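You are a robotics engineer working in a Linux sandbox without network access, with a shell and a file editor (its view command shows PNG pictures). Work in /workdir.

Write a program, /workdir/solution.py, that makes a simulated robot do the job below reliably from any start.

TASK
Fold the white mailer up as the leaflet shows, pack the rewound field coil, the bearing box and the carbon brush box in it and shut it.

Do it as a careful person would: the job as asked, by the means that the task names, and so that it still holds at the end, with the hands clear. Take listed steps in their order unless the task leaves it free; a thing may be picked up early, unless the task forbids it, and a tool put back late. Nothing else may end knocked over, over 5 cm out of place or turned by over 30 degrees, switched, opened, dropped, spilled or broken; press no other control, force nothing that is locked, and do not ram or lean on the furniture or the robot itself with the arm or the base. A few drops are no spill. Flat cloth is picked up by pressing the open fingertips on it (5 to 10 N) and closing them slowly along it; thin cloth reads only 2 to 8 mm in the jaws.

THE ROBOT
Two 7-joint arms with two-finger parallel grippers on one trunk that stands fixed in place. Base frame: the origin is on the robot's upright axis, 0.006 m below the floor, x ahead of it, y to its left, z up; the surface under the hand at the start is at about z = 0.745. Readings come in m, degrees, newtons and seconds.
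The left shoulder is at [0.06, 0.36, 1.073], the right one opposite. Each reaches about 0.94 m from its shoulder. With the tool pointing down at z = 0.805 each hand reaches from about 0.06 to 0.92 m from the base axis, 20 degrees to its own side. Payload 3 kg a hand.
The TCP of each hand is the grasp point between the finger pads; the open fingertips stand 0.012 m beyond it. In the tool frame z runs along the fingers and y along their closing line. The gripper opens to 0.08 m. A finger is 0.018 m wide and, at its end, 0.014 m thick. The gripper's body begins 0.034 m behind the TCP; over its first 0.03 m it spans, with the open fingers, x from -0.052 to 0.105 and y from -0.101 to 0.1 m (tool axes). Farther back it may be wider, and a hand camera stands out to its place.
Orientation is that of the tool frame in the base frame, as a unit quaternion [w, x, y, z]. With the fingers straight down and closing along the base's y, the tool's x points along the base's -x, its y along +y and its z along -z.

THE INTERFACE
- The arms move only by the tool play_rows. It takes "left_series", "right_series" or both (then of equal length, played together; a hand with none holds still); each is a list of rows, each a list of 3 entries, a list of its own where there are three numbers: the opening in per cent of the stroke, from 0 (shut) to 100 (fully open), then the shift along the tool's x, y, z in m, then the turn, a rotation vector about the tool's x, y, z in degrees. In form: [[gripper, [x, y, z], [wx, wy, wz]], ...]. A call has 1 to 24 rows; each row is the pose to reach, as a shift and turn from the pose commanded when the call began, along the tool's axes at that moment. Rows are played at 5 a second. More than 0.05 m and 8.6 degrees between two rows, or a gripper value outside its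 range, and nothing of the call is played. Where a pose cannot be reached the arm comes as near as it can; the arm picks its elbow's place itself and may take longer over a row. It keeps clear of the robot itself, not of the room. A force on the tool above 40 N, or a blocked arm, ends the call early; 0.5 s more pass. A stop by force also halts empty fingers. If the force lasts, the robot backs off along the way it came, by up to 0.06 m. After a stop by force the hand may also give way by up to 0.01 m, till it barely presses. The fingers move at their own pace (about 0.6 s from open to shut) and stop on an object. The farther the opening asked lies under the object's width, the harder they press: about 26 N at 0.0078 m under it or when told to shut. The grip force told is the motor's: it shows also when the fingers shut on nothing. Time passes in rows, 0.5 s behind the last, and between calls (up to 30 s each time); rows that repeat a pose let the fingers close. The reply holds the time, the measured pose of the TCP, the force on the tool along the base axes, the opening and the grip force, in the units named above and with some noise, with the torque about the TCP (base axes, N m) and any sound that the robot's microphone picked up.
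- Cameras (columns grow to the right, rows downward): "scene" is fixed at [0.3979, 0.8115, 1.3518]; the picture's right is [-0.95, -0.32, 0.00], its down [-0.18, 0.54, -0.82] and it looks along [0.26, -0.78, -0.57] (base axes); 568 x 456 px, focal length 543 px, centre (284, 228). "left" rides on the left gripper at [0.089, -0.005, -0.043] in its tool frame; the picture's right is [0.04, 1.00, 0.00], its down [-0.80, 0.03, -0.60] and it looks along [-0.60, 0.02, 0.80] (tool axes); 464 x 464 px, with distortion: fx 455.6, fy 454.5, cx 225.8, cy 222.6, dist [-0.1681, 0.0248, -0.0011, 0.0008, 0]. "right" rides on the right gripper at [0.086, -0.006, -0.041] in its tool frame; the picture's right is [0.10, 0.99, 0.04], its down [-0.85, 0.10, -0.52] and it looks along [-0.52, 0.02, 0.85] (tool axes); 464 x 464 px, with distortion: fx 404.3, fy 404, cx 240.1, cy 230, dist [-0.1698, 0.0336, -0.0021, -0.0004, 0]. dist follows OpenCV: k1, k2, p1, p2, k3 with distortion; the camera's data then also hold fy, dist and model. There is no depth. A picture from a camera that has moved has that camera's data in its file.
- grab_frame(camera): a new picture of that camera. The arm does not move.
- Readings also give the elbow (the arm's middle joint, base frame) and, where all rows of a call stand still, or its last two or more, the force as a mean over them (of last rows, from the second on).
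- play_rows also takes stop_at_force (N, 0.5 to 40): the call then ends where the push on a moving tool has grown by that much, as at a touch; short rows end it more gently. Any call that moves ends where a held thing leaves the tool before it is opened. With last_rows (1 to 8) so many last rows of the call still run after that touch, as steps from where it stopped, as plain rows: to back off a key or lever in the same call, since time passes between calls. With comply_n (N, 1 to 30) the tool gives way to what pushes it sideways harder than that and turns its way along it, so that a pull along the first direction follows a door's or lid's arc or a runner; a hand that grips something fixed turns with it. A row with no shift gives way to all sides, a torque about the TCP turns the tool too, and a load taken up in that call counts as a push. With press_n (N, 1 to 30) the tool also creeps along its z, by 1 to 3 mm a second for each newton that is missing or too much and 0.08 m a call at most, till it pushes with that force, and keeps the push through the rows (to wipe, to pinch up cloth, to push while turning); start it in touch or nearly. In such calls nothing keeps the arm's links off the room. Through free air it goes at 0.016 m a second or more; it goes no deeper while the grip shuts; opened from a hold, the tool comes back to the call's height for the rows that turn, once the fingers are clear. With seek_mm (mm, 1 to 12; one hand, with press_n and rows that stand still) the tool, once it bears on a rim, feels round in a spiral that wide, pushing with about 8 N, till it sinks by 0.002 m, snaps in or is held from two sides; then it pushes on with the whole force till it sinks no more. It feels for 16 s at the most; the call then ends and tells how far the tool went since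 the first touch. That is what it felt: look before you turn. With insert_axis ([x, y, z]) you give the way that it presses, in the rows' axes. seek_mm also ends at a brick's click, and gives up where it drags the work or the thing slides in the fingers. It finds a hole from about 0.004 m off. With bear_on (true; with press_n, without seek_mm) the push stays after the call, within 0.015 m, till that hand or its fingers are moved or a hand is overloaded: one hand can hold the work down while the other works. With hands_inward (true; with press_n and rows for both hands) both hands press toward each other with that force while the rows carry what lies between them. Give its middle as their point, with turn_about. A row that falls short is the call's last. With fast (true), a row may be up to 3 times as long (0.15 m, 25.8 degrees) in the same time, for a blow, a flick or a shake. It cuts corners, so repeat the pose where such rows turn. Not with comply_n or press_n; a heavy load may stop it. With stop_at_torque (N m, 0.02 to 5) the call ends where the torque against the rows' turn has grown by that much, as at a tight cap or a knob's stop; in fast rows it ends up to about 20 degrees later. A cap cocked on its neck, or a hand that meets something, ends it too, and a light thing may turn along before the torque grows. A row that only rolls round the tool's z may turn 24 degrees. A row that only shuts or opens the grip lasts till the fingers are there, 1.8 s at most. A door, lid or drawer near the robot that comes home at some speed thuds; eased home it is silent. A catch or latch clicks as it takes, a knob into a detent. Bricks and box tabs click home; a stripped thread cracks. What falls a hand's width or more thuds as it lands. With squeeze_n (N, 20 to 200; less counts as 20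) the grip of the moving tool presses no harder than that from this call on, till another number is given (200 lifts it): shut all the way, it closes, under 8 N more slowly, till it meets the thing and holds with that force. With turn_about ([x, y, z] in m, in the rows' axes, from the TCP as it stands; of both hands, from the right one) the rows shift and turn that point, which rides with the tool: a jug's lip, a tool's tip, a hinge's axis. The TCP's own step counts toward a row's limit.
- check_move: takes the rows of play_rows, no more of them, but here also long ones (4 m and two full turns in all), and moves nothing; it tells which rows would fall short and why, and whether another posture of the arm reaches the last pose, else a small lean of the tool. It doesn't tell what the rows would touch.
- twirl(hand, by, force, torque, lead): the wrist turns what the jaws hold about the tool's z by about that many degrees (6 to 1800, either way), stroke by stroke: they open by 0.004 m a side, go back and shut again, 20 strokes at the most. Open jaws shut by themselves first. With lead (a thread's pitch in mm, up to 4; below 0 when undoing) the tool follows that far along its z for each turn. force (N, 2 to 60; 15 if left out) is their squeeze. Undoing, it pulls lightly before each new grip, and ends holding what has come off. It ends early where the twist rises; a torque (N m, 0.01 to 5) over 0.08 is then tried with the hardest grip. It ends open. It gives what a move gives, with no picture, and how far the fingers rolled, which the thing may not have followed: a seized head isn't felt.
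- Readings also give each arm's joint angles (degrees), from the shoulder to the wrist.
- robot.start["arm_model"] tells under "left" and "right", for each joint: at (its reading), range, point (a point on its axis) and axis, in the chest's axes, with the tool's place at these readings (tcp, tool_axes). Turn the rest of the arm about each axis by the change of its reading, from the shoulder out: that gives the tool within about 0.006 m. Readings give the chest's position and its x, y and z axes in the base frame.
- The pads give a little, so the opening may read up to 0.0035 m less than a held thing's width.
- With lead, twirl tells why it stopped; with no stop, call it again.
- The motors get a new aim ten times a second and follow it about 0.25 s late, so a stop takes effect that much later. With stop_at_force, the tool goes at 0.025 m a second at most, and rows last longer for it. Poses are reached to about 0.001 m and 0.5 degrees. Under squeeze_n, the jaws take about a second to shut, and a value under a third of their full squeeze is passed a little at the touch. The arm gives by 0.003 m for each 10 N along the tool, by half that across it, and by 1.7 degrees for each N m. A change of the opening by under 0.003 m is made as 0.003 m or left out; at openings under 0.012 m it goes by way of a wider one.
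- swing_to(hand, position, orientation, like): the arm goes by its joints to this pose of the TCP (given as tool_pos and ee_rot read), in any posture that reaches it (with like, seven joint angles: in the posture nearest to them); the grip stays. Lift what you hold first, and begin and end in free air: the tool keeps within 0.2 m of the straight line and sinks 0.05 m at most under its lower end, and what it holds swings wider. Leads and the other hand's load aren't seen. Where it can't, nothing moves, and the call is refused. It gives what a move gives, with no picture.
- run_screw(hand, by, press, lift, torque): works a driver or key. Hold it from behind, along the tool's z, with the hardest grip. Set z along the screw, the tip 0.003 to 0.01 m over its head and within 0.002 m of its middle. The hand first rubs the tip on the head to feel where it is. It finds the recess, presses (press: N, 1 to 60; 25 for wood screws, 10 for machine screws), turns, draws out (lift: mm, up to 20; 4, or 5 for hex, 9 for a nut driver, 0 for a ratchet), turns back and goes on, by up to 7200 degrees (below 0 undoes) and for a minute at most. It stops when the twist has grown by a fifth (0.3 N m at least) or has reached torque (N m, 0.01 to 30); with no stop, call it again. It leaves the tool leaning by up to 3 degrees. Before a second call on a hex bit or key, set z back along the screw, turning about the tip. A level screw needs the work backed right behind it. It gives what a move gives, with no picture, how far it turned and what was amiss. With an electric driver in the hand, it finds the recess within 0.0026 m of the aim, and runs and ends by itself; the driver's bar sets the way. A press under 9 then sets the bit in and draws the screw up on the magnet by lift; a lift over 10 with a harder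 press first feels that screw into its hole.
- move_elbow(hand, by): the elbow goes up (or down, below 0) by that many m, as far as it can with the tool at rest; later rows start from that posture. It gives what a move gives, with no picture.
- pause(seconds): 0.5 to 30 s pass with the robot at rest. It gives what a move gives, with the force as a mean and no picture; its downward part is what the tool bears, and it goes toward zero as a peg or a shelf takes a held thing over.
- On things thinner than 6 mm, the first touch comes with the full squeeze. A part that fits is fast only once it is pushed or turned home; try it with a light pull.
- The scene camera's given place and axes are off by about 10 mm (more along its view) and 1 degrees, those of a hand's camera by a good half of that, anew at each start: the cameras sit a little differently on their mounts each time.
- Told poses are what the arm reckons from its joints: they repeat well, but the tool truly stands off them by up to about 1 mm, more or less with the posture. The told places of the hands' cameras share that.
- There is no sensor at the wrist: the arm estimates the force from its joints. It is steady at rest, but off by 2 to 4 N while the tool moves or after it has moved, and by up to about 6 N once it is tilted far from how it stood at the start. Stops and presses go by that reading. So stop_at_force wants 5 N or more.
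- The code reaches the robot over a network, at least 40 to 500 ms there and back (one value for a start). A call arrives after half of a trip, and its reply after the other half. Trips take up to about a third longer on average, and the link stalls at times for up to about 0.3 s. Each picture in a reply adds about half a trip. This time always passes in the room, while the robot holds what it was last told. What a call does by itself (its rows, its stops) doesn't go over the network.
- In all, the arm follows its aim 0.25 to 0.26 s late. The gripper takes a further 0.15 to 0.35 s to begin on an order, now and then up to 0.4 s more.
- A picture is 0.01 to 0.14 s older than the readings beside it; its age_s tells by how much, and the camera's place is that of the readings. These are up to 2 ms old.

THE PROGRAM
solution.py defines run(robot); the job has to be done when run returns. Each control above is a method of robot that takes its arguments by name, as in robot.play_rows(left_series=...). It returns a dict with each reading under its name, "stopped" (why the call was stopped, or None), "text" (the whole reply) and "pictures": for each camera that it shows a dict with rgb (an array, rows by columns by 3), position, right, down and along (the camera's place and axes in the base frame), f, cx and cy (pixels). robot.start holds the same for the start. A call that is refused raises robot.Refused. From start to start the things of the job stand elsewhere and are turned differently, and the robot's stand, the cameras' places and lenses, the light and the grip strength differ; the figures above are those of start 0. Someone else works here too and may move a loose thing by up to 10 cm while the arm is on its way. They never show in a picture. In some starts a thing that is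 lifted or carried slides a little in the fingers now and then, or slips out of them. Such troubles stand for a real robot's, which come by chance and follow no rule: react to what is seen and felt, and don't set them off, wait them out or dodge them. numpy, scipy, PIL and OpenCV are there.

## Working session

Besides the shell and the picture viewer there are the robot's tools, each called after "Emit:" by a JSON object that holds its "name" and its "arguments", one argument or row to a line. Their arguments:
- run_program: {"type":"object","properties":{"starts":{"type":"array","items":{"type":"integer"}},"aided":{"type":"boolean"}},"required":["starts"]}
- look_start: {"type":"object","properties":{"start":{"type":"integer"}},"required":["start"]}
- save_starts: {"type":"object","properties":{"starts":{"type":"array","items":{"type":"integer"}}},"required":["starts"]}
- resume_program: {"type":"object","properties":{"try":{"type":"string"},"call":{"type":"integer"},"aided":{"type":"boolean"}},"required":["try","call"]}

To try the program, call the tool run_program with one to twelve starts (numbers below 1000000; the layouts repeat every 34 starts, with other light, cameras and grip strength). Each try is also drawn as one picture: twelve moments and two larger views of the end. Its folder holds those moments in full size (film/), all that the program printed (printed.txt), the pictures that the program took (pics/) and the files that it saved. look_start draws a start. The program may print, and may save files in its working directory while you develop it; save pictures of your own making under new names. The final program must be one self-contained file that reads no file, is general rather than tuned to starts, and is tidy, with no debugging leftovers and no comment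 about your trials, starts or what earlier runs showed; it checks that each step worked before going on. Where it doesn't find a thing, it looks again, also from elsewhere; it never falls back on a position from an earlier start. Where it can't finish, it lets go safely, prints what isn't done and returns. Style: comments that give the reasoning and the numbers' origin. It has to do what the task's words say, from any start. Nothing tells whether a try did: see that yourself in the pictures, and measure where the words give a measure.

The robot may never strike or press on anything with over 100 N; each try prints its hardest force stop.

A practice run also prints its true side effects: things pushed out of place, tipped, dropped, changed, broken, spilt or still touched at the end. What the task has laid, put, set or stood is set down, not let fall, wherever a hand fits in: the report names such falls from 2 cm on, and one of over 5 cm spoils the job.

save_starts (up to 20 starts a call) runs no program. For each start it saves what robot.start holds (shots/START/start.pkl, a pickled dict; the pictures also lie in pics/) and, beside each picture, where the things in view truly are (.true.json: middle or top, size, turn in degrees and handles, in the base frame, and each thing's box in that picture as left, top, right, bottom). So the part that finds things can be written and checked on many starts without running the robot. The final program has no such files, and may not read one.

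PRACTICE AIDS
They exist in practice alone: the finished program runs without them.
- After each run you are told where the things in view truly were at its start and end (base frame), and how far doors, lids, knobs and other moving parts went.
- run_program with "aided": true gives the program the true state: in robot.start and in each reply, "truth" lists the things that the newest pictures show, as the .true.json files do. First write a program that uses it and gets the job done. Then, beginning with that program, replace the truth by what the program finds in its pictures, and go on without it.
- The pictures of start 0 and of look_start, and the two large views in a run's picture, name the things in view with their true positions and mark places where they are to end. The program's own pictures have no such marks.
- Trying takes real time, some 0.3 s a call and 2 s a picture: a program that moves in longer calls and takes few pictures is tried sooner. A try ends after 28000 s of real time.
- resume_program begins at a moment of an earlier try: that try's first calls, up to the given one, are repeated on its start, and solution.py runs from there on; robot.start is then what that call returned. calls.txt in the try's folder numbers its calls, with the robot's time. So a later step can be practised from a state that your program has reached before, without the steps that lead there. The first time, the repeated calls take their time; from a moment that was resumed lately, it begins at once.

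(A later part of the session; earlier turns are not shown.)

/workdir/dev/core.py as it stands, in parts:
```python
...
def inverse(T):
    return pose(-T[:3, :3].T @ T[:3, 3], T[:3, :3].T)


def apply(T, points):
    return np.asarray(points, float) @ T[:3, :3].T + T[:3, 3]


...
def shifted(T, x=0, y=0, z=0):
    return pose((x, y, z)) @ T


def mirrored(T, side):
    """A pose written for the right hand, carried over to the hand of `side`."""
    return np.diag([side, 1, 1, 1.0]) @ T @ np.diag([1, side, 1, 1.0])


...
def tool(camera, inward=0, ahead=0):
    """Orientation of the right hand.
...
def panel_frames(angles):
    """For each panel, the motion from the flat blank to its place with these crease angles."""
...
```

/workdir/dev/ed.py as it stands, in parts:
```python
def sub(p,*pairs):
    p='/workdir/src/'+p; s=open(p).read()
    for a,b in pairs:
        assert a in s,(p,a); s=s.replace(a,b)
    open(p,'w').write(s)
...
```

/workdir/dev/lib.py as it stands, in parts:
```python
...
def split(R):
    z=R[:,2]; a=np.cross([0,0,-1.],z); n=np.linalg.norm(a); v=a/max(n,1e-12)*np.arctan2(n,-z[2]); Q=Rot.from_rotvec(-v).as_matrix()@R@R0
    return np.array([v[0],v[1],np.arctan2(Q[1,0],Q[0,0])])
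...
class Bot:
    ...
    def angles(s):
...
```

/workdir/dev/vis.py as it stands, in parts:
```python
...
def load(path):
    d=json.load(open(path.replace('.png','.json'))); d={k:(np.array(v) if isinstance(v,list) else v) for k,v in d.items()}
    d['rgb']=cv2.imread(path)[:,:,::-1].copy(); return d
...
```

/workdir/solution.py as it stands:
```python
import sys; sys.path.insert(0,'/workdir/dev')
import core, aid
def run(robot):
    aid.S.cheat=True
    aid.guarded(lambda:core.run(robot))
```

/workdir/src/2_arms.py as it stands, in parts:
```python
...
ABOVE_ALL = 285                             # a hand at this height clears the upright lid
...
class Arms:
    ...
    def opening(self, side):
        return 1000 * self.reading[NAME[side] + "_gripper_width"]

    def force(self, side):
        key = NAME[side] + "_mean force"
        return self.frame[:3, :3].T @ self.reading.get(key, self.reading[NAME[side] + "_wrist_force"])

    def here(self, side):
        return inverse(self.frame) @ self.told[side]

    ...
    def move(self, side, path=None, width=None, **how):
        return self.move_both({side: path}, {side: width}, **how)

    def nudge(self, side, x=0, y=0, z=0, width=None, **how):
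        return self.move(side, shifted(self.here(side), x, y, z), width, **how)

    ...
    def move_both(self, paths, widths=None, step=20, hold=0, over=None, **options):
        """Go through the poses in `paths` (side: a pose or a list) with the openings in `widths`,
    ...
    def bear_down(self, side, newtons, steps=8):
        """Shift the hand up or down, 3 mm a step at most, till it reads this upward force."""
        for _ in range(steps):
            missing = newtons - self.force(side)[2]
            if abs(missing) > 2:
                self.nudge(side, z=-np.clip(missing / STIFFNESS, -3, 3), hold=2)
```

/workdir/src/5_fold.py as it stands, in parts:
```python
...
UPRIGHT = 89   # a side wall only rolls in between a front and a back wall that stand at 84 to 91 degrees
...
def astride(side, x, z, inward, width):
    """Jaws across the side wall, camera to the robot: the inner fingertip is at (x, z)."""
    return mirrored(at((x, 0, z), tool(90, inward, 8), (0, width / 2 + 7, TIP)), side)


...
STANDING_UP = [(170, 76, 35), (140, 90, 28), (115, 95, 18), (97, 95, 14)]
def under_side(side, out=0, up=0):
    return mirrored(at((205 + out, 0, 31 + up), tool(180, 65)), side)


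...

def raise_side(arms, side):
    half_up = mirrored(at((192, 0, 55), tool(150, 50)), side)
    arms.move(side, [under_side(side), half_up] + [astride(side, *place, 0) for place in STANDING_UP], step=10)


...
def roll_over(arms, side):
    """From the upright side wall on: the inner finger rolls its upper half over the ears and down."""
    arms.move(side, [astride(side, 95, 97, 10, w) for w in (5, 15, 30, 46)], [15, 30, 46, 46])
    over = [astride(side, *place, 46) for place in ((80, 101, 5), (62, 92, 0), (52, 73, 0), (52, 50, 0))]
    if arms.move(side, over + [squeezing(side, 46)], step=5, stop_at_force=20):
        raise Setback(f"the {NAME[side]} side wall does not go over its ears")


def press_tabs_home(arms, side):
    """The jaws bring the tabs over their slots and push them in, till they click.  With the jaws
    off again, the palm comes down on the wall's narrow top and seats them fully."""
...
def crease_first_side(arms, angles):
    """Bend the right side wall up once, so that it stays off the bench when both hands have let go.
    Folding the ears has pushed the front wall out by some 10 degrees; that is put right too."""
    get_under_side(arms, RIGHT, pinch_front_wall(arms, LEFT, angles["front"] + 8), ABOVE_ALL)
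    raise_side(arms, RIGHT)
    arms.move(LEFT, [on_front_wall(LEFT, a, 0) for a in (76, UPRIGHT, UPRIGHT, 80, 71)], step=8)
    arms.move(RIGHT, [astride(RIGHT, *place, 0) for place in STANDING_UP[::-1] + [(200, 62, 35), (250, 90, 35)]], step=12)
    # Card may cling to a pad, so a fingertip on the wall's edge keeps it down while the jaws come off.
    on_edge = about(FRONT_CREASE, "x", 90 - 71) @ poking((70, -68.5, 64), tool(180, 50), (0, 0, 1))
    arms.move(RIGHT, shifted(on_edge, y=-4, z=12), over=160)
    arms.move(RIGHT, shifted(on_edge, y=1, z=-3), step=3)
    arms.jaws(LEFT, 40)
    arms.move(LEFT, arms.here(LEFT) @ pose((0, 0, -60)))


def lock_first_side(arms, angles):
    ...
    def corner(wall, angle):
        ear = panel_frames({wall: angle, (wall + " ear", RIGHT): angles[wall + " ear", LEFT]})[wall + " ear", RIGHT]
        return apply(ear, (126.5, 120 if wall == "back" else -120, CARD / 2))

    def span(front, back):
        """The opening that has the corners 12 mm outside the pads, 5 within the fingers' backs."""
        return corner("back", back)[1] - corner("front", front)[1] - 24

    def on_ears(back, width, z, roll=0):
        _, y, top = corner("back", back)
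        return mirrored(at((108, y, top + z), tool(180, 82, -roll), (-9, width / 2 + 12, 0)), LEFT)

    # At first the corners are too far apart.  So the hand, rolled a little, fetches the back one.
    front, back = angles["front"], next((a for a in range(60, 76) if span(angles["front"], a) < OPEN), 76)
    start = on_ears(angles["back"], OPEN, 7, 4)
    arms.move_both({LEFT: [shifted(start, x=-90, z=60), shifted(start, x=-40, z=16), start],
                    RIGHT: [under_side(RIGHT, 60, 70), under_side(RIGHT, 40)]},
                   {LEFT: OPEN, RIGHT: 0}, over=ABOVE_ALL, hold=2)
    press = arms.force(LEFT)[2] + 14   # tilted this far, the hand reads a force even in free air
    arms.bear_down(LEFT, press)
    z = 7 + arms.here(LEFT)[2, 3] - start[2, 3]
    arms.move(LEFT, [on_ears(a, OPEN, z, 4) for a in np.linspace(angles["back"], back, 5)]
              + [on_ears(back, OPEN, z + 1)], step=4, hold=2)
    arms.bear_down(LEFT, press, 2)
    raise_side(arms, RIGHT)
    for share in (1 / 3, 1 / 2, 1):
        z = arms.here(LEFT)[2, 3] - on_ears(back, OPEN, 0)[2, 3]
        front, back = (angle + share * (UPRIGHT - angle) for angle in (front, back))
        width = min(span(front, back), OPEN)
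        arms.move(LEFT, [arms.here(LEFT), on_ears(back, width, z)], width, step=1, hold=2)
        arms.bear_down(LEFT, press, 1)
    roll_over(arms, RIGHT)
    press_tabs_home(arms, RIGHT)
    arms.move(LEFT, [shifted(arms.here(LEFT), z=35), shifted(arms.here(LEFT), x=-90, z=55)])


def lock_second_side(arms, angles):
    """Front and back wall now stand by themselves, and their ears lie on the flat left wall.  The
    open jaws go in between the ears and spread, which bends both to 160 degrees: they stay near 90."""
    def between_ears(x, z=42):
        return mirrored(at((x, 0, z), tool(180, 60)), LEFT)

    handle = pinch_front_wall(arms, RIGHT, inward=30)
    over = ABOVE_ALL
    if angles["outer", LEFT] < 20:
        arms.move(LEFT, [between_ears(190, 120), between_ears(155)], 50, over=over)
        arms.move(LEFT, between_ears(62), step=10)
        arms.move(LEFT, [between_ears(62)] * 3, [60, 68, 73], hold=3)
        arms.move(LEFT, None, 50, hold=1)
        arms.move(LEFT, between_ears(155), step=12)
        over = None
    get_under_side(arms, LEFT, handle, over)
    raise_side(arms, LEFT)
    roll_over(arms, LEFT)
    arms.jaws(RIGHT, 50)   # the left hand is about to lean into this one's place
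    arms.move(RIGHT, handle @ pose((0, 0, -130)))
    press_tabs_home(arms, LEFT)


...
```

```bash
cd /workdir && ls runs/068_start17/pics | sed -n 1,400p | tr '\n' ' ' | cut -c1-1500; python3 - <<'E'
import pickle,sys,glob
sys.path.insert(0,'dev')
import core,numpy as np
for d in sorted(glob.glob('runs/06[4-8]*')):
    try: L=pickle.load(open(d+'/log.pkl','rb'))['log']
    except Exception as e: continue
    o=open(d+'/out.txt').read().split('\n')
    ns=[int(l.split()[0]) for l in o if l[:1].isdigit() and ('lock_first' in l or 'roll_over' in l)][:7]
    print(d,' | '.join('%d F%.0f B%.0f e%.0f/%.0f t%.0f'%(r['n'],r['ang']['front'],r['ang']['back'],r['ang']['front ear',-1],r['ang']['back ear',-1],r['ang']['top',1]) for r in L if r['n'] in ns))
E
```

```text
000_left.json 000_left.png 000_right.json 000_right.png 000_scene.json 000_scene.png 002_left.json 002_left.png 003_right.json 003_right.png 006_left.json 006_left.png 007_right.json 007_right.png 009_left.json 009_left.png 010_right.json 010_right.png 020_right.json 020_right.png 036_right.json 036_right.png 053_left.json 053_left.png 056_left.json 056_left.png 057_right.json 057_right.png 075_left.json 075_left.png 076_right.json 076_right.png 079_left.json 079_left.png 080_right.json 080_right.png 082_left.json 082_left.png 083_right.json 083_right.png 085_left.json 085_left.png 087_right.json 087_right.png 089_left.json 089_left.png 090_right.json 090_right.png 104_left.json 104_left.png 105_right.json 105_right.png 133_left.json 133_left.png 134_right.json 134_right.png 149_left.json 149_left.png 150_right.json 150_right.png 165_left.json 165_left.png 166_right.json 166_right.png 186_left.json 186_left.png 187_right.json 187_right.png 262_left.json 262_left.png 263_right.json 263_right.png 273_left.json 273_left.png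 274_right.json 274_right.png 301_left.json 301_left.png 302_right.json 302_right.png 330_left.json 330_left.png 331_right.json 331_right.png 
runs/064_start1 
runs/064_start14 
runs/064_start4 146 F70 B52 e70/68 t1 | 151 F70 B73 e71/65 t1 | 154 F77 B78 e71/66 t8 | 155 F84 B82 e71/66 t8 | 156 F89 B88 e72/67 t8 | 158 F90 B88 e75/70 t14 | 159 F89 B88 e73/68 t100
runs/064_start5 155 F69 B54 e70/74 t1 | 161 F69 B71 e70/72 t1 | 164 F76 B76 e71/71 t7 | 166 F80 B73 e70/71 t7 | 167 F85 B73 e70/70 t6 | 169 F85 B73 e70/70 t13 | 170 F85 B73 e70/69 t36
runs/065_start1 
runs/066_start1 183 F68 B51 e70/68 t1 | 189 F68 B73 e70/65 t1 | 192 F75 B78 e69/65 t8 | 193 F82 B82 e69/65 t9 | 195 F88 B87 e70/67 t9 | 196 F88 B86 e73/70 t14 | 197 F88 B87 e71/67 t99
runs/066_start14 188 F69 B53 e70/74 t1 | 194 F69 B71 e70/74 t1 | 198 F76 B77 e70/73 t8 | 199 F83 B82 e71/73 t8 | 200 F89 B88 e71/74 t8 | 201 F88 B88 e74/77 t14 | 202 F89 B88 e71/74 t99
runs/066_start5 167 F69 B53 e69/72 t1 | 173 F69 B72 e70/70 t1 | 176 F76 B78 e70/71 t6 | 177 F83 B83 e70/71 t7 | 178 F88 B88 e70/71 t6 | 179 F88 B88 e73/74 t13 | 180 F89 B88 e70/71 t99
runs/067_start10 193 F69 B51 e70/68 t1 | 199 F69 B71 e70/66 t1 | 202 F77 B77 e70/66 t8 | 204 F82 B82 e70/66 t8 | 205 F89 B88 e70/67 t8 | 207 F88 B88 e74/70 t14 | 208 F88 B88 e71/68 t99
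runs/067_start11 
runs/067_start15 192 F70 B52 e69/73 t1 | 198 F70 B71 e69/72 t1 | 202 F78 B77 e69/72 t8 | 203 F83 B83 e69/72 t10 | 204 F89 B88 e70/72 t10 | 205 F89 B88 e74/76 t17 | 206 F90 B88 e71/74 t99
runs/067_start9 185 F70 B57 e70/69 t1 | 191 F70 B70 e70/66 t1 | 194 F77 B76 e70/66 t8 | 195 F83 B82 e70/66 t9 | 196 F89 B88 e71/67 t10 | 197 F89 B88 e74/69 t17 | 198 F89 B88 e72/67 t99
runs/068_start11 
runs/068_start17 155 F65 B52 e70/73 t1 | 161 F65 B75 e70/72 t1 | 164 F72 B78 e70/69 t7 | 165 F81 B81 e69/68 t7 | 166 F88 B78 e69/68 t7 | 167 F88 B77 e72/70 t14 | 168 F88 B78 e70/68 t48
runs/068_start23 
runs/068_start7 156 F70 B54 e70/70 t1 | 162 F69 B70 e70/70 t1 | 166 F76 B77 e70/70 t8 | 167 F83 B82 e70/70 t9 | 168 F89 B88 e71/71 t9 | 169 F89 B88 e73/73 t11 | 170 F89 B88 e71/72 t99
```

```bash
cd /workdir && cat > dev/corn.py <<'E'
import pickle,sys,glob
sys.path.insert(0,'dev')
from core import *
for d in sys.argv[1:]:
    d='runs/'+d
    L=pickle.load(open(d+'/log.pkl','rb'))['log']
    o=open(d+'/out.txt').read().split('\n')
    ns=[int(l.split()[0]) for l in o if l[:1].isdigit() and ('lock_first' in l or 'roll_over' in l)][:16]
    ns+=[ns[1]-1]
    print(d)
    for r in L:
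        if r['n'] in ns:
            fr=panel_frames(r['ang']); T=inverse(r['meas'][-1])@r['box']; s=''
            for w,y in (('front',-120),('back',120)):
                p=apply(T@fr[w+' ear',-1],(-126.5,y,1.5)); s+=' %s %.0f: x%.1f out%.1f z%.1f'%(w,r['ang'][w],p[0],abs(p[1])-r['w'][-1]/2,p[2])
            print(r['n'],'w%.0f'%r['w'][-1],s,'roll %.1f'%np.degrees(np.arcsin(T[1,2])))
E
python3 dev/corn.py 068_start17 068_start7 066_start1
```

```text
runs/068_start17
155 w80  front 65: x-25.5 out38.2 z3.7 back 52: x-17.3 out13.8 z0.2 roll 4.0
160 w80  front 65: x-13.5 out39.3 z2.5 back 52: x-10.2 out13.3 z-0.6 roll 1.9
161 w80  front 65: x-8.1 out13.5 z1.4 back 75: x-8.8 out13.5 z-0.9 roll 0.5
164 w65  front 72: x-6.9 out13.9 z1.3 back 78: x-8.0 out16.3 z-1.0 roll 0.5
165 w52  front 81: x-7.6 out14.4 z1.3 back 81: x-7.4 out17.2 z-0.8 roll 0.4
166 w39  front 88: x-7.6 out14.0 z0.9 back 78: x-5.0 out25.6 z-1.6 roll -0.5
167 w39  front 88: x-6.6 out13.6 z1.7 back 77: x-3.9 out26.3 z-1.3 roll -0.7
168 w39  front 88: x-8.0 out13.3 z1.4 back 78: x-5.4 out25.7 z-1.3 roll -0.6
219 w40  front 69: x-39.0 out34.6 z95.9 back 65: x-39.4 out43.7 z94.7 roll -0.1
235 w80  front 69: x-24.5 out23.0 z1.2 back 65: x-16.7 out14.8 z-1.4 roll 4.0
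241 w80  front 69: x-7.8 out13.4 z1.9 back 75: x-9.2 out14.5 z-2.7 roll 0.2
245 w67  front 76: x-8.0 out13.3 z2.7 back 80: x-8.6 out14.5 z-2.1 roll 0.7
246 w55  front 83: x-7.6 out13.1 z2.4 back 83: x-8.2 out15.5 z-2.1 roll 0.1
247 w44  front 88: x-6.2 out13.2 z3.1 back 80: x-4.2 out23.6 z-1.6 roll -0.1
248 w44  front 88: x-5.5 out13.4 z3.3 back 80: x-3.6 out23.4 z-1.8 roll -0.1
249 w44  front 88: x-8.8 out14.1 z2.3 back 78: x-6.4 out24.9 z-3.0 roll -0.1
261 w79  front 69: x-23.3 out31.6 z4.3 back 59: x-15.6 out14.1 z-1.6 roll 4.1
runs/068_start7
156 w80  front 70: x-26.0 out32.8 z5.3 back 54: x-17.8 out13.2 z4.9 roll 3.9
161 w80  front 69: x-12.2 out34.0 z3.7 back 54: x-10.5 out12.6 z4.3 roll 0.9
162 w80  front 69: x-9.8 out15.9 z3.9 back 70: x-9.3 out11.8 z3.9 roll 0.4
166 w65  front 76: x-7.9 out15.4 z4.2 back 77: x-8.3 out11.7 z4.2 roll -0.1
167 w52  front 83: x-7.7 out16.0 z4.2 back 82: x-7.9 out11.9 z4.0 roll -0.3
168 w39  front 89: x-7.8 out16.1 z4.3 back 88: x-7.5 out11.6 z4.2 roll -0.2
169 w38  front 89: x-6.6 out15.9 z4.9 back 88: x-6.3 out11.7 z5.1 roll -0.3
170 w39  front 89: x-8.8 out15.3 z3.2 back 88: x-8.9 out12.1 z3.3 roll -0.4
189 w39  front 89: x-44.6 out13.0 z99.9 back 89: x-44.2 out12.0 z99.8 roll 0.2
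209 w46  front 89: x35.6 out2.8 z43.4 back 89: x-25.6 out0.8 z52.1 roll -10.1
210 w47  front 89: x29.2 out-5.0 z-26.1 back 88: x-32.5 out-5.7 z-17.9 roll 7.8
runs/066_start1
183 w80  front 68: x-25.2 out37.7 z3.5 back 51: x-17.4 out13.0 z0.3 roll 4.2
188 w80  front 68: x-11.4 out39.1 z3.2 back 51: x-10.2 out12.4 z-0.4 roll 1.5
189 w80  front 68: x-8.0 out14.8 z2.8 back 73: x-8.7 out12.3 z-0.2 roll 0.4
192 w66  front 75: x-7.2 out14.7 z2.6 back 78: x-8.4 out12.7 z-0.2 roll 0.2
193 w53  front 82: x-7.7 out14.4 z3.1 back 82: x-7.8 out12.8 z0.3 roll 0.3
195 w40  front 88: x-7.7 out15.1 z2.1 back 87: x-7.8 out14.3 z-0.7 roll 0.1
196 w40  front 88: x-6.5 out14.8 z2.3 back 86: x-6.4 out14.1 z-0.3 roll -0.1
197 w40  front 88: x-8.3 out15.3 z1.5 back 87: x-8.3 out13.7 z-1.2 roll 0.1
212 w40  front 89: x-45.7 out14.0 z98.1 back 88: x-45.3 out13.8 z95.4 roll 0.0
231 w46  front 89: x32.5 out0.9 z44.7 back 89: x-27.8 out-0.7 z54.0 roll -10.4
232 w46  front 89: x27.4 out-4.3 z-25.6 back 88: x-34.7 out-5.1 z-17.4 roll 7.7
```

```bash
cd /workdir && sed -i "s/'lock_first' in l or 'roll_over' in l)\]\[:16\]/'lock_first' in l or 'roll_over' in l or 'raise_side' in l)][1:9]/" dev/corn.py && python3 dev/corn.py 068_start17 066_start1 066_start14 066_start5 067_start9 067_start10 067_start15 064_start4
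```

```text
runs/068_start17
155 w80  front 65: x-25.5 out38.2 z3.7 back 52: x-17.3 out13.8 z0.2 roll 4.0
160 w80  front 65: x-13.5 out39.3 z2.5 back 52: x-10.2 out13.3 z-0.6 roll 1.9
161 w80  front 65: x-8.1 out13.5 z1.4 back 75: x-8.8 out13.5 z-0.9 roll 0.5
163 w80  front 64: x-8.3 out13.5 z0.9 back 76: x-8.8 out14.2 z-1.4 roll 0.8
164 w65  front 72: x-6.9 out13.9 z1.3 back 78: x-8.0 out16.3 z-1.0 roll 0.5
165 w52  front 81: x-7.6 out14.4 z1.3 back 81: x-7.4 out17.2 z-0.8 roll 0.4
166 w39  front 88: x-7.6 out14.0 z0.9 back 78: x-5.0 out25.6 z-1.6 roll -0.5
167 w39  front 88: x-6.6 out13.6 z1.7 back 77: x-3.9 out26.3 z-1.3 roll -0.7
168 w39  front 88: x-8.0 out13.3 z1.4 back 78: x-5.4 out25.7 z-1.3 roll -0.6
runs/066_start1
183 w80  front 68: x-25.2 out37.7 z3.5 back 51: x-17.4 out13.0 z0.3 roll 4.2
188 w80  front 68: x-11.4 out39.1 z3.2 back 51: x-10.2 out12.4 z-0.4 roll 1.5
189 w80  front 68: x-8.0 out14.8 z2.8 back 73: x-8.7 out12.3 z-0.2 roll 0.4
191 w80  front 68: x-7.5 out14.7 z3.2 back 72: x-8.2 out12.7 z0.3 roll 0.3
192 w66  front 75: x-7.2 out14.7 z2.6 back 78: x-8.4 out12.7 z-0.2 roll 0.2
193 w53  front 82: x-7.7 out14.4 z3.1 back 82: x-7.8 out12.8 z0.3 roll 0.3
195 w40  front 88: x-7.7 out15.1 z2.1 back 87: x-7.8 out14.3 z-0.7 roll 0.1
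196 w40  front 88: x-6.5 out14.8 z2.3 back 86: x-6.4 out14.1 z-0.3 roll -0.1
197 w40  front 88: x-8.3 out15.3 z1.5 back 87: x-8.3 out13.7 z-1.2 roll 0.1
runs/066_start14
188 w80  front 69: x-24.9 out35.5 z4.1 back 53: x-16.0 out11.2 z3.9 roll 4.0
193 w80  front 69: x-12.6 out35.7 z1.8 back 53: x-9.5 out11.4 z3.4 roll 1.4
194 w80  front 69: x-7.9 out15.3 z2.2 back 71: x-8.3 out11.2 z3.1 roll -0.2
197 w80  front 69: x-7.7 out14.9 z1.5 back 71: x-7.9 out12.0 z3.2 roll -0.2
198 w65  front 76: x-7.1 out14.5 z1.7 back 77: x-7.4 out12.0 z3.3 roll -0.1
199 w52  front 83: x-7.4 out14.6 z1.7 back 82: x-7.7 out11.8 z3.1 roll -0.4
200 w39  front 89: x-7.7 out14.2 z2.0 back 88: x-7.1 out12.5 z3.2 roll -0.2
201 w39  front 88: x-6.5 out14.2 z2.0 back 88: x-6.2 out12.0 z3.3 roll -0.2
202 w39  front 89: x-8.0 out14.4 z1.9 back 88: x-7.7 out11.6 z2.9 roll -0.2
runs/066_start5
167 w80  front 69: x-24.5 out33.9 z2.3 back 53: x-15.6 out13.0 z2.5 roll 4.1
172 w80  front 69: x-12.5 out35.3 z1.2 back 53: x-8.9 out12.3 z1.8 roll 1.8
173 w80  front 69: x-7.4 out13.3 z0.9 back 72: x-7.6 out12.3 z1.4 roll 0.2
175 w80  front 68: x-7.0 out14.5 z1.5 back 72: x-7.3 out11.6 z0.9 roll 0.2
176 w65  front 76: x-6.6 out14.7 z1.5 back 78: x-7.2 out11.1 z1.2 roll -0.1
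177 w52  front 83: x-6.5 out13.6 z1.5 back 83: x-6.5 out12.2 z1.3 roll -0.0
178 w39  front 88: x-6.5 out15.4 z1.0 back 88: x-6.4 out12.7 z0.9 roll -0.2
179 w39  front 88: x-5.6 out14.9 z1.5 back 88: x-5.5 out12.1 z1.4 roll -0.3
180 w39  front 89: x-7.6 out13.7 z0.2 back 88: x-7.5 out13.0 z0.6 roll -0.2
runs/067_start9
185 w80  front 70: x-25.7 out28.7 z4.4 back 57: x-17.4 out13.3 z2.1 roll 4.0
190 w80  front 70: x-10.6 out29.2 z2.5 back 57: x-9.1 out13.1 z0.9 roll 0.9
191 w80  front 70: x-7.8 out14.9 z3.2 back 70: x-8.2 out12.9 z0.7 roll 0.2
193 w80  front 70: x-7.2 out15.7 z3.4 back 71: x-7.6 out11.9 z0.2 roll 0.2
194 w65  front 77: x-7.8 out15.9 z3.5 back 76: x-7.9 out12.3 z0.2 roll 0.2
195 w52  front 83: x-7.0 out15.7 z3.2 back 82: x-7.1 out11.9 z0.2 roll 0.1
196 w39  front 89: x-7.1 out15.3 z3.2 back 88: x-6.9 out12.2 z0.2 roll -0.0
197 w39  front 89: x-5.9 out13.6 z2.9 back 88: x-6.1 out13.5 z1.1 roll -0.2
198 w39  front 89: x-7.6 out14.7 z2.5 back 88: x-8.0 out12.7 z0.3 roll -0.2
runs/067_start10
193 w80  front 69: x-23.9 out37.8 z5.1 back 51: x-16.9 out12.0 z2.0 roll 3.8
198 w80  front 69: x-9.4 out39.1 z3.5 back 51: x-9.8 out11.2 z1.2 roll 0.7
199 w80  front 69: x-7.4 out16.3 z3.1 back 71: x-8.3 out11.1 z0.7 roll 0.0
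201 w80  front 70: x-6.9 out14.9 z2.5 back 71: x-7.5 out12.3 z1.2 roll 0.0
202 w65  front 77: x-6.8 out16.8 z3.3 back 77: x-7.6 out10.8 z0.5 roll -0.2
204 w52  front 82: x-6.8 out16.7 z3.2 back 82: x-7.5 out10.7 z0.6 roll -0.2
205 w40  front 89: x-6.8 out16.8 z3.0 back 88: x-7.2 out10.5 z0.7 roll -0.4
207 w39  front 88: x-5.6 out15.2 z2.7 back 88: x-6.1 out12.0 z1.6 roll -0.6
208 w40  front 88: x-7.3 out15.6 z2.2 back 88: x-8.0 out11.9 z0.7 roll -0.4
runs/067_start15
192 w80  front 70: x-23.7 out33.5 z6.3 back 52: x-15.1 out13.2 z4.7 roll 4.1
197 w80  front 70: x-11.5 out34.4 z5.1 back 52: x-8.9 out12.8 z4.4 roll 1.4
198 w80  front 70: x-6.7 out13.0 z4.0 back 71: x-7.0 out12.9 z4.2 roll -0.2
201 w80  front 71: x-6.4 out12.0 z3.8 back 71: x-6.5 out13.7 z4.8 roll -0.2
202 w65  front 78: x-6.5 out12.0 z3.7 back 77: x-6.1 out13.5 z4.7 roll -0.1
203 w52  front 83: x-6.3 out12.0 z3.2 back 83: x-6.6 out13.8 z4.2 roll -0.4
204 w39  front 89: x-6.5 out12.2 z3.6 back 88: x-5.9 out13.8 z4.4 roll -0.1
205 w39  front 89: x-5.1 out11.8 z3.7 back 88: x-4.3 out13.6 z4.6 roll -0.2
206 w39  front 90: x-6.9 out12.6 z3.0 back 88: x-6.3 out12.8 z3.6 roll -0.2
runs/064_start4
146 w80  front 70: x-22.4 out36.0 z7.4 back 52: x-14.7 out11.9 z3.7 roll 4.2
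150 w80  front 70: x-9.8 out36.4 z5.5 back 52: x-9.4 out12.0 z3.4 roll 1.0
151 w80  front 70: x-7.7 out12.7 z5.6 back 73: x-9.0 out11.9 z2.6 roll 0.2
153 w80  front 70: x-7.6 out13.2 z6.4 back 73: x-8.9 out11.1 z2.4 roll 0.4
154 w66  front 77: x-8.0 out13.5 z6.2 back 78: x-8.7 out10.9 z2.3 roll 0.4
155 w53  front 84: x-7.4 out13.6 z6.0 back 82: x-8.1 out11.3 z2.3 roll -0.0
156 w41  front 89: x-7.9 out14.0 z5.9 back 88: x-8.0 out11.1 z2.3 roll -0.0
158 w41  front 90: x-5.8 out13.1 z6.1 back 88: x-5.9 out10.6 z2.6 roll -0.1
159 w42  front 89: x-7.9 out13.5 z5.3 back 88: x-8.1 out10.9 z1.8 roll -0.1
```

```bash
cd /workdir && cat dev/ed.py && python3 - <<'E'
import sys; sys.path.insert(0,'dev')
from ed import *
sub('5_fold.py',('''def raise_side(arms, side):
    half_up = mirrored(at((192, 0, 55), tool(150, 50)), side)
    arms.move(side, [under_side(side), half_up] + [astride(side, *place, 0) for place in STANDING_UP], step=10)
''','''def behind_side(side, angle, width=OPEN):
    """The outer finger is on the side wall's lower half, and the inner one above its bent upper half."""
    place = apply(panel_frames({("outer", RIGHT): angle})["outer", RIGHT], (146, 0, 0))
    return mirrored(at(place, tool(90, np.interp(angle, (37, 90), (50, 35)), 8), (0, -width / 2, TIP)), side)


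def raise_side(arms, angles, side):
    if angles["top", side] + angles["inner", side] > 35:   # it has been rolled over and has sprung back
        way_in = [shifted(behind_side(side, 37), x=side * 70, z=z) for z in (60, 0)]
        arms.move(side, way_in + [behind_side(side, a) for a in np.linspace(37, 90, 7)], OPEN, step=10)
    else:
        half_up = mirrored(at((192, 0, 55), tool(150, 50)), side)
        arms.move(side, [under_side(side), half_up] + [astride(side, *place, 0) for place in STANDING_UP], step=10)
'''),('''    arms.move(side, [astride(side, 95, 97, 10, w) for w in (5, 15, 30, 46)], [15, 30, 46, 46])
    over = [astride(side, *place, 46) for place in ((80, 101, 5), (62, 92, 0), (52, 73, 0), (52, 50, 0))]
''','''    over = [astride(side, *place, 46) for place in ((80, 101, 5), (62, 92, 0), (52, 73, 0), (52, 50, 0))]
    if arms.opening(side) > 46:
        arms.move(side, [behind_side(side, 90, w) for w in (70, 58, 46)], [58, 46, 46])
        over = over[-1:]
    else:
        arms.move(side, [astride(side, 95, 97, 10, w) for w in (5, 15, 30, 46)], [15, 30, 46, 46])
'''),('''    raise_side(arms, RIGHT)
    arms.move(LEFT, [on_front''','''    raise_side(arms, angles, RIGHT)
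    arms.move(LEFT, [on_front'''),('raise_side(arms, LEFT)','raise_side(arms, angles, LEFT)'))
s=open('src/5_fold.py').read()
a=s.index('    def span(front, back):'); b=s.index('    roll_over(arms, RIGHT)')
s=s[:a]+'''    def span(front, back):
        """The opening that has each corner under the middle of a finger, 8 mm outside its pad."""
        return min(corner("back", back)[1] - corner("front", front)[1] - 16, OPEN)

    def on_ears(front, back, z=0, roll=0):
        _, y, top = corner("back", back)
        _, apart, drop = corner("front", front) - (0, y, top)
        R = tool(180, 82, np.degrees(drop / apart) - roll)
        return mirrored(at((108, y, top + z), R, (-9, span(front, back) / 2 + 8, 0)), LEFT)

    # At first the corners are too far apart.  So the hand, rolled a little, fetches the back one.
    front, back = angles["front"], angles["back"]
    start = on_ears(front, back, 7, 3.5)
    arms.move_both({LEFT: [shifted(start, x=-90, z=60), shifted(start, x=-40, z=16), start],
                    RIGHT: [under_side(RIGHT, 60, 70), under_side(RIGHT, 40)]},
                   {LEFT: OPEN, RIGHT: 0}, over=ABOVE_ALL, hold=2)
    press = arms.force(LEFT)[2] + 14   # tilted this far, the hand reads a force even in free air
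    z = 7 + arms.bear_down(LEFT, press)
    arms.move(LEFT, [on_ears(front, a, z, 3.5) for a in np.linspace(back, 72, 5)], step=4, hold=2)
    z += arms.bear_down(LEFT, press, 2)
    raise_side(arms, angles, RIGHT)   # any later, its own ears would pin it down
    back = next((a for a in range(72, UPRIGHT) if span(front, a) < OPEN), UPRIGHT)
    arms.move(LEFT, [on_ears(front, a, z, 3.5) for a in np.linspace(72, back, 3)], step=4)
    z += 1   # the wrist gives less once both fingers bear
    for share in (0, 1 / 3, 1 / 2, 1):
        front, back = (angle + share * (UPRIGHT - angle) for angle in (front, back))
        arms.move(LEFT, [arms.here(LEFT), on_ears(front, back, z)], span(front, back), step=1, hold=2)
        z += arms.bear_down(LEFT, press, 1)
'''+s[b:]
open('src/5_fold.py','w').write(s)
sub('2_arms.py',('''        """Shift the hand up or down, 3 mm a step at most, till it reads this upward force."""
''','''        """Shift the hand up or down, 3 mm a step at most, till it reads this upward force.
        Returns how far it has risen."""
        start = self.here(side)[2, 3]
'''),('''                self.nudge(side, z=-np.clip(missing / STIFFNESS, -3, 3), hold=2)
''','''                self.nudge(side, z=-np.clip(missing / STIFFNESS, -3, 3), hold=2)
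        return self.here(side)[2, 3] - start
'''))
E
./res 068_start17 153 10 10
```

```text
def sub(p,*pairs):
    p='/workdir/src/'+p; s=open(p).read()
    for a,b in pairs:
        assert a in s,(p,a); s=s.replace(a,b)
    open(p,'w').write(s)
def between(p,a,b,new):
    p='/workdir/src/'+p; s=open(p).read(); i=s.index(a); j=s.index(b,i) if b else len(s); open(p,'w').write(s[:i]+new+s[j:])
```

```bash
cd /workdir && sed -n '150,156p;230,236p' runs/068_start17/calls.txt | cut -c1-120; cat runs/066_start1/solution.py | head
```

```text
150 329.3 s play_rows
151 330.7 s play_rows
152 330.8 s grab_frame
153 331.0 s grab_frame
154 338.9 s play_rows
155 342.3 s play_rows
156 343.6 s play_rows
230 466.1 s play_rows
231 469.3 s play_rows
232 469.4 s grab_frame
233 469.6 s grab_frame
234 480.4 s play_rows
235 483.9 s play_rows
236 485.1 s play_rows
import sys; sys.path.insert(0,'/workdir/dev')
import core, aid
def run(robot):
    aid.S.cheat=False
    aid.guarded(lambda:core.run(robot))
```

Emit:
{"name": "resume_program", "arguments": {
  "try": "068_start17",
  "call": 153,
  "aided": true
}}

```text
start 17: the program ran to its end; ended at 412 s after 43 calls; force stops 0; side effects: none; picture: runs/069_start17/film.png
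truly, at the start (base frame, m): white mailer middle [0.546, -0.037, 0.749], turned -116.0 degrees; rewound field coil middle [0.524, -0.319, 0.756], turned -150.0 degrees; white mailer inside top [0.55, -0.038, 0.751], turned -116.0 degrees; bearing box middle [0.701, -0.191, 0.759], turned -16.0 degrees; carbon brush box middle [0.682, 0.349, 0.757], turned 78.0 degrees; white mailer right back ear middle [0.575, -0.187, 0.749], turned to 0.0 degrees (shut 90.0, open 0.0); white mailer right lid wing middle [0.664, -0.217, 0.749], turned to 0.0 degrees (shut 90.0, open 0.0); white mailer right inner wall middle [0.459, -0.215, 0.749], turned to 0.0 degrees (shut 90.0, open 0.0); white mailer right wall top middle [0.474, -0.185, 0.749], turned to -0.0 degrees (shut 90.0, open 0.0); white mailer left inner wall middle [0.634, 0.142, 0.749], turned to -0.0 degrees (shut 90.0, open 0.0); white mailer right outer wall middle [0.489, -0.153, 0.749], turned to 0.0 degrees (shut 90.0, open 0.0); white mailer left wall top middle [0.619, 0.112, 0.749], turned to -0.0 degrees (shut 90.0, open 0.0); white mailer left outer wall middle [0.603, 0.08, 0.749], turned to -0.0 degrees (shut 90.0, open 0.0); white mailer left front ear middle [0.518, 0.114, 0.749], turned to -0.0 degrees (shut 90.0, open 0.0); white mailer lid middle [0.712, -0.118, 0.749], turned to 0.0 degrees (shut 90.0, open 0.0); white mailer back wall middle [0.63, -0.078, 0.749], turned to -0.0 degrees (shut 90.0, open 0.0)
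truly, at the end (base frame, m): white mailer middle [0.507, 0.003, 0.749], turned -86.0 degrees; rewound field coil middle [0.539, -0.415, 0.756], turned -180.0 degrees; white mailer inside top [0.511, 0.003, 0.75], turned -86.0 degrees; bearing box middle [0.749, -0.329, 0.756], turned 0.0 degrees; carbon brush box middle [0.682, 0.349, 0.757], turned 78.0 degrees; white mailer right lid wing middle [0.577, -0.103, 0.873], turned to -0.0 degrees (shut 90.0, open 0.0); white mailer tuck flap middle [0.571, 0.007, 0.96], turned to 0.0 degrees (shut 90.0, open 0.0); white mailer left lid wing middle [0.562, 0.118, 0.873], turned to 1.2 degrees (shut 90.0, open 0.0); white mailer right wall top middle [0.513, -0.092, 0.812], turned to 90.1 degrees (shut 90.0, open 0.0); white mailer lid middle [0.57, 0.007, 0.872], turned to -0.1 degrees (shut 90.0, open 0.0); white mailer left front ear middle [0.461, 0.11, 0.78], turned to 57.4 degrees (shut 90.0, open 0.0); white mailer right outer wall middle [0.514, -0.095, 0.781], turned to 89.6 degrees (shut 90.0, open 0.0); white mailer right front ear middle [0.479, -0.094, 0.78], turned to 89.5 degrees (shut 90.0, open 0.0); white mailer right inner wall middle [0.513, -0.088, 0.781], turned to 89.3 degrees (shut 90.0, open 0.0); white mailer left back ear middle [0.538, 0.114, 0.779], turned to 60.0 degrees (shut 90.0, open 0.0); white mailer right back ear middle [0.548, -0.089, 0.78], turned to 89.5 degrees (shut 90.0, open 0.0)
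truly, parts that move: white mailer right back ear turns from 90 (shut) to 0 (open) degrees: 0 at the start, -0.4 to 122.9 on the way, 89.5 at the end; white mailer right lid wing turns from 90 (shut) to 0 (open) degrees: 0 at the start, 0 to 3.3 on the way, -0 at the end; white mailer right inner wall turns from 90 (shut) to 0 (open) degrees: 0 at the start, 0 to 107 on the way, 89.3 at the end; white mailer right wall top turns from 90 (shut) to 0 (open) degrees: -0 at the start, -0.1 to 99 on the way, 90.1 at the end; white mailer left inner wall turns from 90 (shut) to 0 (open) degrees: -0 at the start, -0 to 4 on the way, 1.2 at the end; white mailer right outer wall turns from 90 (shut) to 0 (open) degrees: 0 at the start, 0 to 90.9 on the way, 89.6 at the end; white mailer left wall top turns from 90 (shut) to 0 (open) degrees: -0 at the start, -0.1 to 4.6 on the way, 1.1 at the end; white mailer left outer wall turns from 90 (shut) to 0 (open) degrees: -0 at the start, -1.5 to 5.2 on the way, 0.8 at the end
```

```bash
cd /workdir && ./rg 069_start17 150 200; sed -i 's/\[1:9\]/[1:11]/' dev/corn.py; python3 dev/corn.py 069_start17; ./res 068_start17 233 10 10
```

```text
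155 lock_first_side:64 L[-95,26,84 F1,-1,-1 g79.9] R[245,0,31 F-1,-1,-1 g0.0/25N] box 0,1,0/0,0,0 
156 bear_down:72 L[-95,26,81 F1,-1,-1 g79.9] 
157 bear_down:72 L[-95,26,79 F2,-2,0 g79.9] 
158 bear_down:72 L[-95,26,77 F1,-2,4 g79.9] 
159 bear_down:72 L[-95,27,76 F1,-1,9 g79.9] box 0,1,1/-1,0,0 
160 bear_down:72 L[-95,28,76 F1,-1,12 g79.9] 
161 lock_first_side:69 L[-95,4,74 F1,-3,11 g79.4] box 0,1,0/0,0,0 B=72 ro=39
162 bear_down:72 L[-95,4,74 F1,-2,11 g79.4] 
164 raise_side:86 R[103,1,94 F2,-2,0 g0.0/25N] box -1,-1,0/0,0,-1 F=63 rfe=91 ro=90 rt=5 ri=4 rbe=91
165 lock_first_side:73 L[-95,-8,72 F1,-2,10 g79.4] B=84
166 lock_first_side:77 L[-95,-8,72 F-1,-2,15 g79.6] 
167 lock_first_side:77 L[-95,-5,71 F0,-2,16 g68.2] F=71
168 bear_down:72 L[-95,-5,71 F1,-1,13 g68.2] 
169 lock_first_side:77 L[-95,-2,69 F1,-2,12 g57.6] F=78 lbe=70
170 lock_first_side:77 L[-95,1,67 F1,-1,14 g47.1] F=87 B=87
171 roll_over:3 R[124,1,92 F0,-2,1 g46.4] box -1,-1,1/0,0,-1 lfe=72 lbe=74 rt=12
172 roll_over:4 R[82,2,25 F-1,-2,1 g46.9/2N] box -1,-1,0/0,0,-1 rt=99 ri=49
   ! 173 {'stopped': 'stopped in row 6 (right hand): the held thing left the tool; the commanded pose is now the measured one'}
174 press_tabs_home:13 R[91,3,24 F-2,-2,1 g26.4/6N] box 0,-1,0/0,0,-1 lfe=68 lbe=70 rt=80 ri=89
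   ! 175 {'stopped': 'stopped in row 5 (right hand): the held thing left the tool; the commanded pose is now the measured one'}
176 press_tabs_home:13 R[95,3,27 F-3,-2,0 g16.1/4N] box 1,-1,0/0,0,-1 rt=74 ri=106
177 press_tabs_home:15 R[95,1,26 F-2,-1,-1 g15.2] box 1,-1,1/0,0,-1 rt=79 ri=100
178 press_tabs_home:16 R[95,2,26 F-3,-2,-2 g15.4] 
   ! 179 {'heard': 'click, click'}
179 press_tabs_home:17 R[94,2,26 F-3,-2,-1 g9.7/10N] box 3,-1,1/0,-1,-1 lfe=63 lbe=65
180 bear_down:72 R[95,2,24 F-3,-3,0 g9.5/9N] box 3,-1,0/0,0,-1 
181 bear_down:72 R[95,2,23 F0,-4,4 g9.5/9N] 
182 bear_down:72 R[95,2,23 F1,-6,13 g9.5/9N] 
183 bear_down:72 R[94,2,23 F2,-9,21 g9.7/9N] 
184 bear_down:72 R[95,2,22 F3,-9,25 g9.7/10N] rt=89 ri=91
185 bear_down:72 R[95,2,22 F4,-11,30 g9.7/10N] 
186 press_tabs_home:20 R[94,2,22 F1,-7,18 g14.5] lfe=61
187 bear_down:72 R[94,2,22 F2,-9,25 g14.5] lbe=62
188 bear_down:72 R[94,2,22 F2,-11,30 g14.5] 
189 press_tabs_home:24 R[93,3,22 F0,-1,2 g45.5] 
190 press_tabs_home:25 R[95,2,78 F1,-1,-1 g45.5] 
191 lock_first_side:81 L[-186,0,116 F4,-2,-2 g47.7] 
193 views_from:30 L[-170,-30,297 F1,0,0 g79.6] R[169,-30,298 F-1,-1,0 g79.6] lfe=57
   ~ 196 right 79,-21,-53,134,-14,57,-40 > 34,-12,-11,135,3,56,-53 0.0,-0.1,-0.4
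== 196 watch q0.68 2s moved 3,-3,-1d err -0.3,1.1,-0.4/0.2 F=89 B=89 lfe=58 lbe=64 rfe=90 rbe=90 ro=90 rt=90 ri=90
runs/069_start17
161 w79  front 65: x-12.0 out21.6 z2.1 back 72: x-7.9 out9.4 z-1.2 roll 2.7
164 w79  front 63: x-12.2 out23.6 z-0.7 back 72: x-8.0 out9.1 z-1.8 roll 2.6
165 w79  front 63: x-11.4 out11.9 z-0.5 back 84: x-7.7 out8.7 z-1.6 roll 4.6
166 w80  front 64: x-9.2 out11.2 z-1.0 back 83: x-8.7 out8.4 z-1.6 roll 2.7
167 w68  front 71: x-8.2 out11.5 z-1.2 back 84: x-8.5 out10.4 z-1.8 roll 2.3
169 w58  front 78: x-8.0 out11.4 z-1.2 back 86: x-8.4 out10.8 z-1.7 roll 1.7
170 w47  front 87: x-8.2 out10.9 z-1.3 back 87: x-8.4 out11.3 z-1.7 roll -0.1
171 w47  front 87: x-6.6 out11.4 z-0.7 back 86: x-6.9 out10.7 z-1.3 roll -0.2
172 w47  front 87: x-7.9 out10.7 z-1.7 back 87: x-8.2 out10.7 z-1.6 roll -0.3
191 w48  front 89: x-45.1 out9.6 z94.9 back 89: x-45.1 out12.1 z94.8 roll 0.1
```

Emit:
{"name": "resume_program", "arguments": {
  "try": "068_start17",
  "call": 233,
  "aided": true
}}

```text
start 17: the program ran to its end; ended at 688 s after 122 calls; force stops 0; side effects: none; picture: runs/070_start17/film.png
truly, at the start (base frame, m): white mailer middle [0.546, -0.037, 0.749], turned -116.0 degrees; rewound field coil middle [0.524, -0.319, 0.756], turned -150.0 degrees; white mailer inside top [0.55, -0.038, 0.751], turned -116.0 degrees; bearing box middle [0.701, -0.191, 0.759], turned -16.0 degrees; carbon brush box middle [0.682, 0.349, 0.757], turned 78.0 degrees; white mailer right back ear middle [0.575, -0.187, 0.749], turned to 0.0 degrees (shut 90.0, open 0.0); white mailer right lid wing middle [0.664, -0.217, 0.749], turned to 0.0 degrees (shut 90.0, open 0.0); white mailer right inner wall middle [0.459, -0.215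, 0.749], turned to 0.0 degrees (shut 90.0, open 0.0); white mailer right wall top middle [0.474, -0.185, 0.749], turned to -0.0 degrees (shut 90.0, open 0.0); white mailer left inner wall middle [0.634, 0.142, 0.749], turned to -0.0 degrees (shut 90.0, open 0.0); white mailer right outer wall middle [0.489, -0.153, 0.749], turned to 0.0 degrees (shut 90.0, open 0.0); white mailer left wall top middle [0.619, 0.112, 0.749], turned to -0.0 degrees (shut 90.0, open 0.0); white mailer left outer wall middle [0.603, 0.08, 0.749], turned to -0.0 degrees (shut 90.0, open 0.0); white mailer left front ear middle [0.518, 0.114, 0.749], turned to -0.0 degrees (shut 90.0, open 0.0); white mailer lid middle [0.712, -0.118, 0.749], turned to 0.0 degrees (shut 90.0, open 0.0); white mailer back wall middle [0.63, -0.078, 0.749], turned to -0.0 degrees (shut 90.0, open 0.0)
truly, at the end (base frame, m): white mailer middle [0.512, 0.001, 0.749], turned -83.0 degrees; rewound field coil middle [0.539, -0.415, 0.756], turned -180.0 degrees; white mailer inside top [0.516, 0.001, 0.75], turned -83.0 degrees; bearing box middle [0.749, -0.329, 0.756], turned 0.0 degrees; carbon brush box middle [0.682, 0.349, 0.757], turned 78.0 degrees; white mailer left lid wing middle [0.566, 0.118, 0.873], turned to 1.2 degrees (shut 90.0, open 0.0); white mailer right lid wing middle [0.592, -0.101, 0.873], turned to -0.0 degrees (shut 90.0, open 0.0); white mailer tuck flap middle [0.584, 0.009, 0.959], turned to 0.0 degrees (shut 90.0, open 0.0); white mailer right wall top middle [0.523, -0.094, 0.812], turned to 88.2 degrees (shut 90.0, open 0.0); white mailer lid middle [0.579, 0.009, 0.872], turned to -0.2 degrees (shut 90.0, open 0.0); white mailer left front ear middle [0.461, 0.104, 0.78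], turned to 62.1 degrees (shut 90.0, open 0.0); white mailer right front ear middle [0.488, -0.098, 0.781], turned to 89.5 degrees (shut 90.0, open 0.0); white mailer right outer wall middle [0.524, -0.097, 0.781], turned to 89.5 degrees (shut 90.0, open 0.0); white mailer right inner wall middle [0.523, -0.09, 0.781], turned to 91.2 degrees (shut 90.0, open 0.0); white mailer left back ear middle [0.539, 0.113, 0.78], turned to 60.3 degrees (shut 90.0, open 0.0); white mailer right back ear middle [0.559, -0.089, 0.78], turned to 89.5 degrees (shut 90.0, open 0.0)
truly, parts that move: white mailer right back ear turns from 90 (shut) to 0 (open) degrees: 0 at the start, 0 to 95.7 on the way, 89.5 at the end; white mailer right lid wing turns from 90 (shut) to 0 (open) degrees: 0 at the start, 0 to 0 on the way, -0 at the end; white mailer right inner wall turns from 90 (shut) to 0 (open) degrees: 0 at the start, 0 to 121.6 on the way, 91.2 at the end; white mailer right wall top turns from 90 (shut) to 0 (open) degrees: -0 at the start, -0 to 89.3 on the way, 88.2 at the end; white mailer left inner wall turns from 90 (shut) to 0 (open) degrees: -0 at the start, -0 to 1.2 on the way, 1.1 at the end; white mailer right outer wall turns from 90 (shut) to 0 (open) degrees: 0 at the start, 0 to 91.2 on the way, 89.5 at the end; white mailer left wall top turns from 90 (shut) to 0 (open) degrees: -0 at the start, -0 to 1.2 on the way, 1.1 at the end; white mailer left outer wall turns from 90 (shut) to 0 (open) degrees: -0 at the start, -0 to 1.6 on the way, 0.7 at the end
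While locking the right wall: it did not stay folded
```

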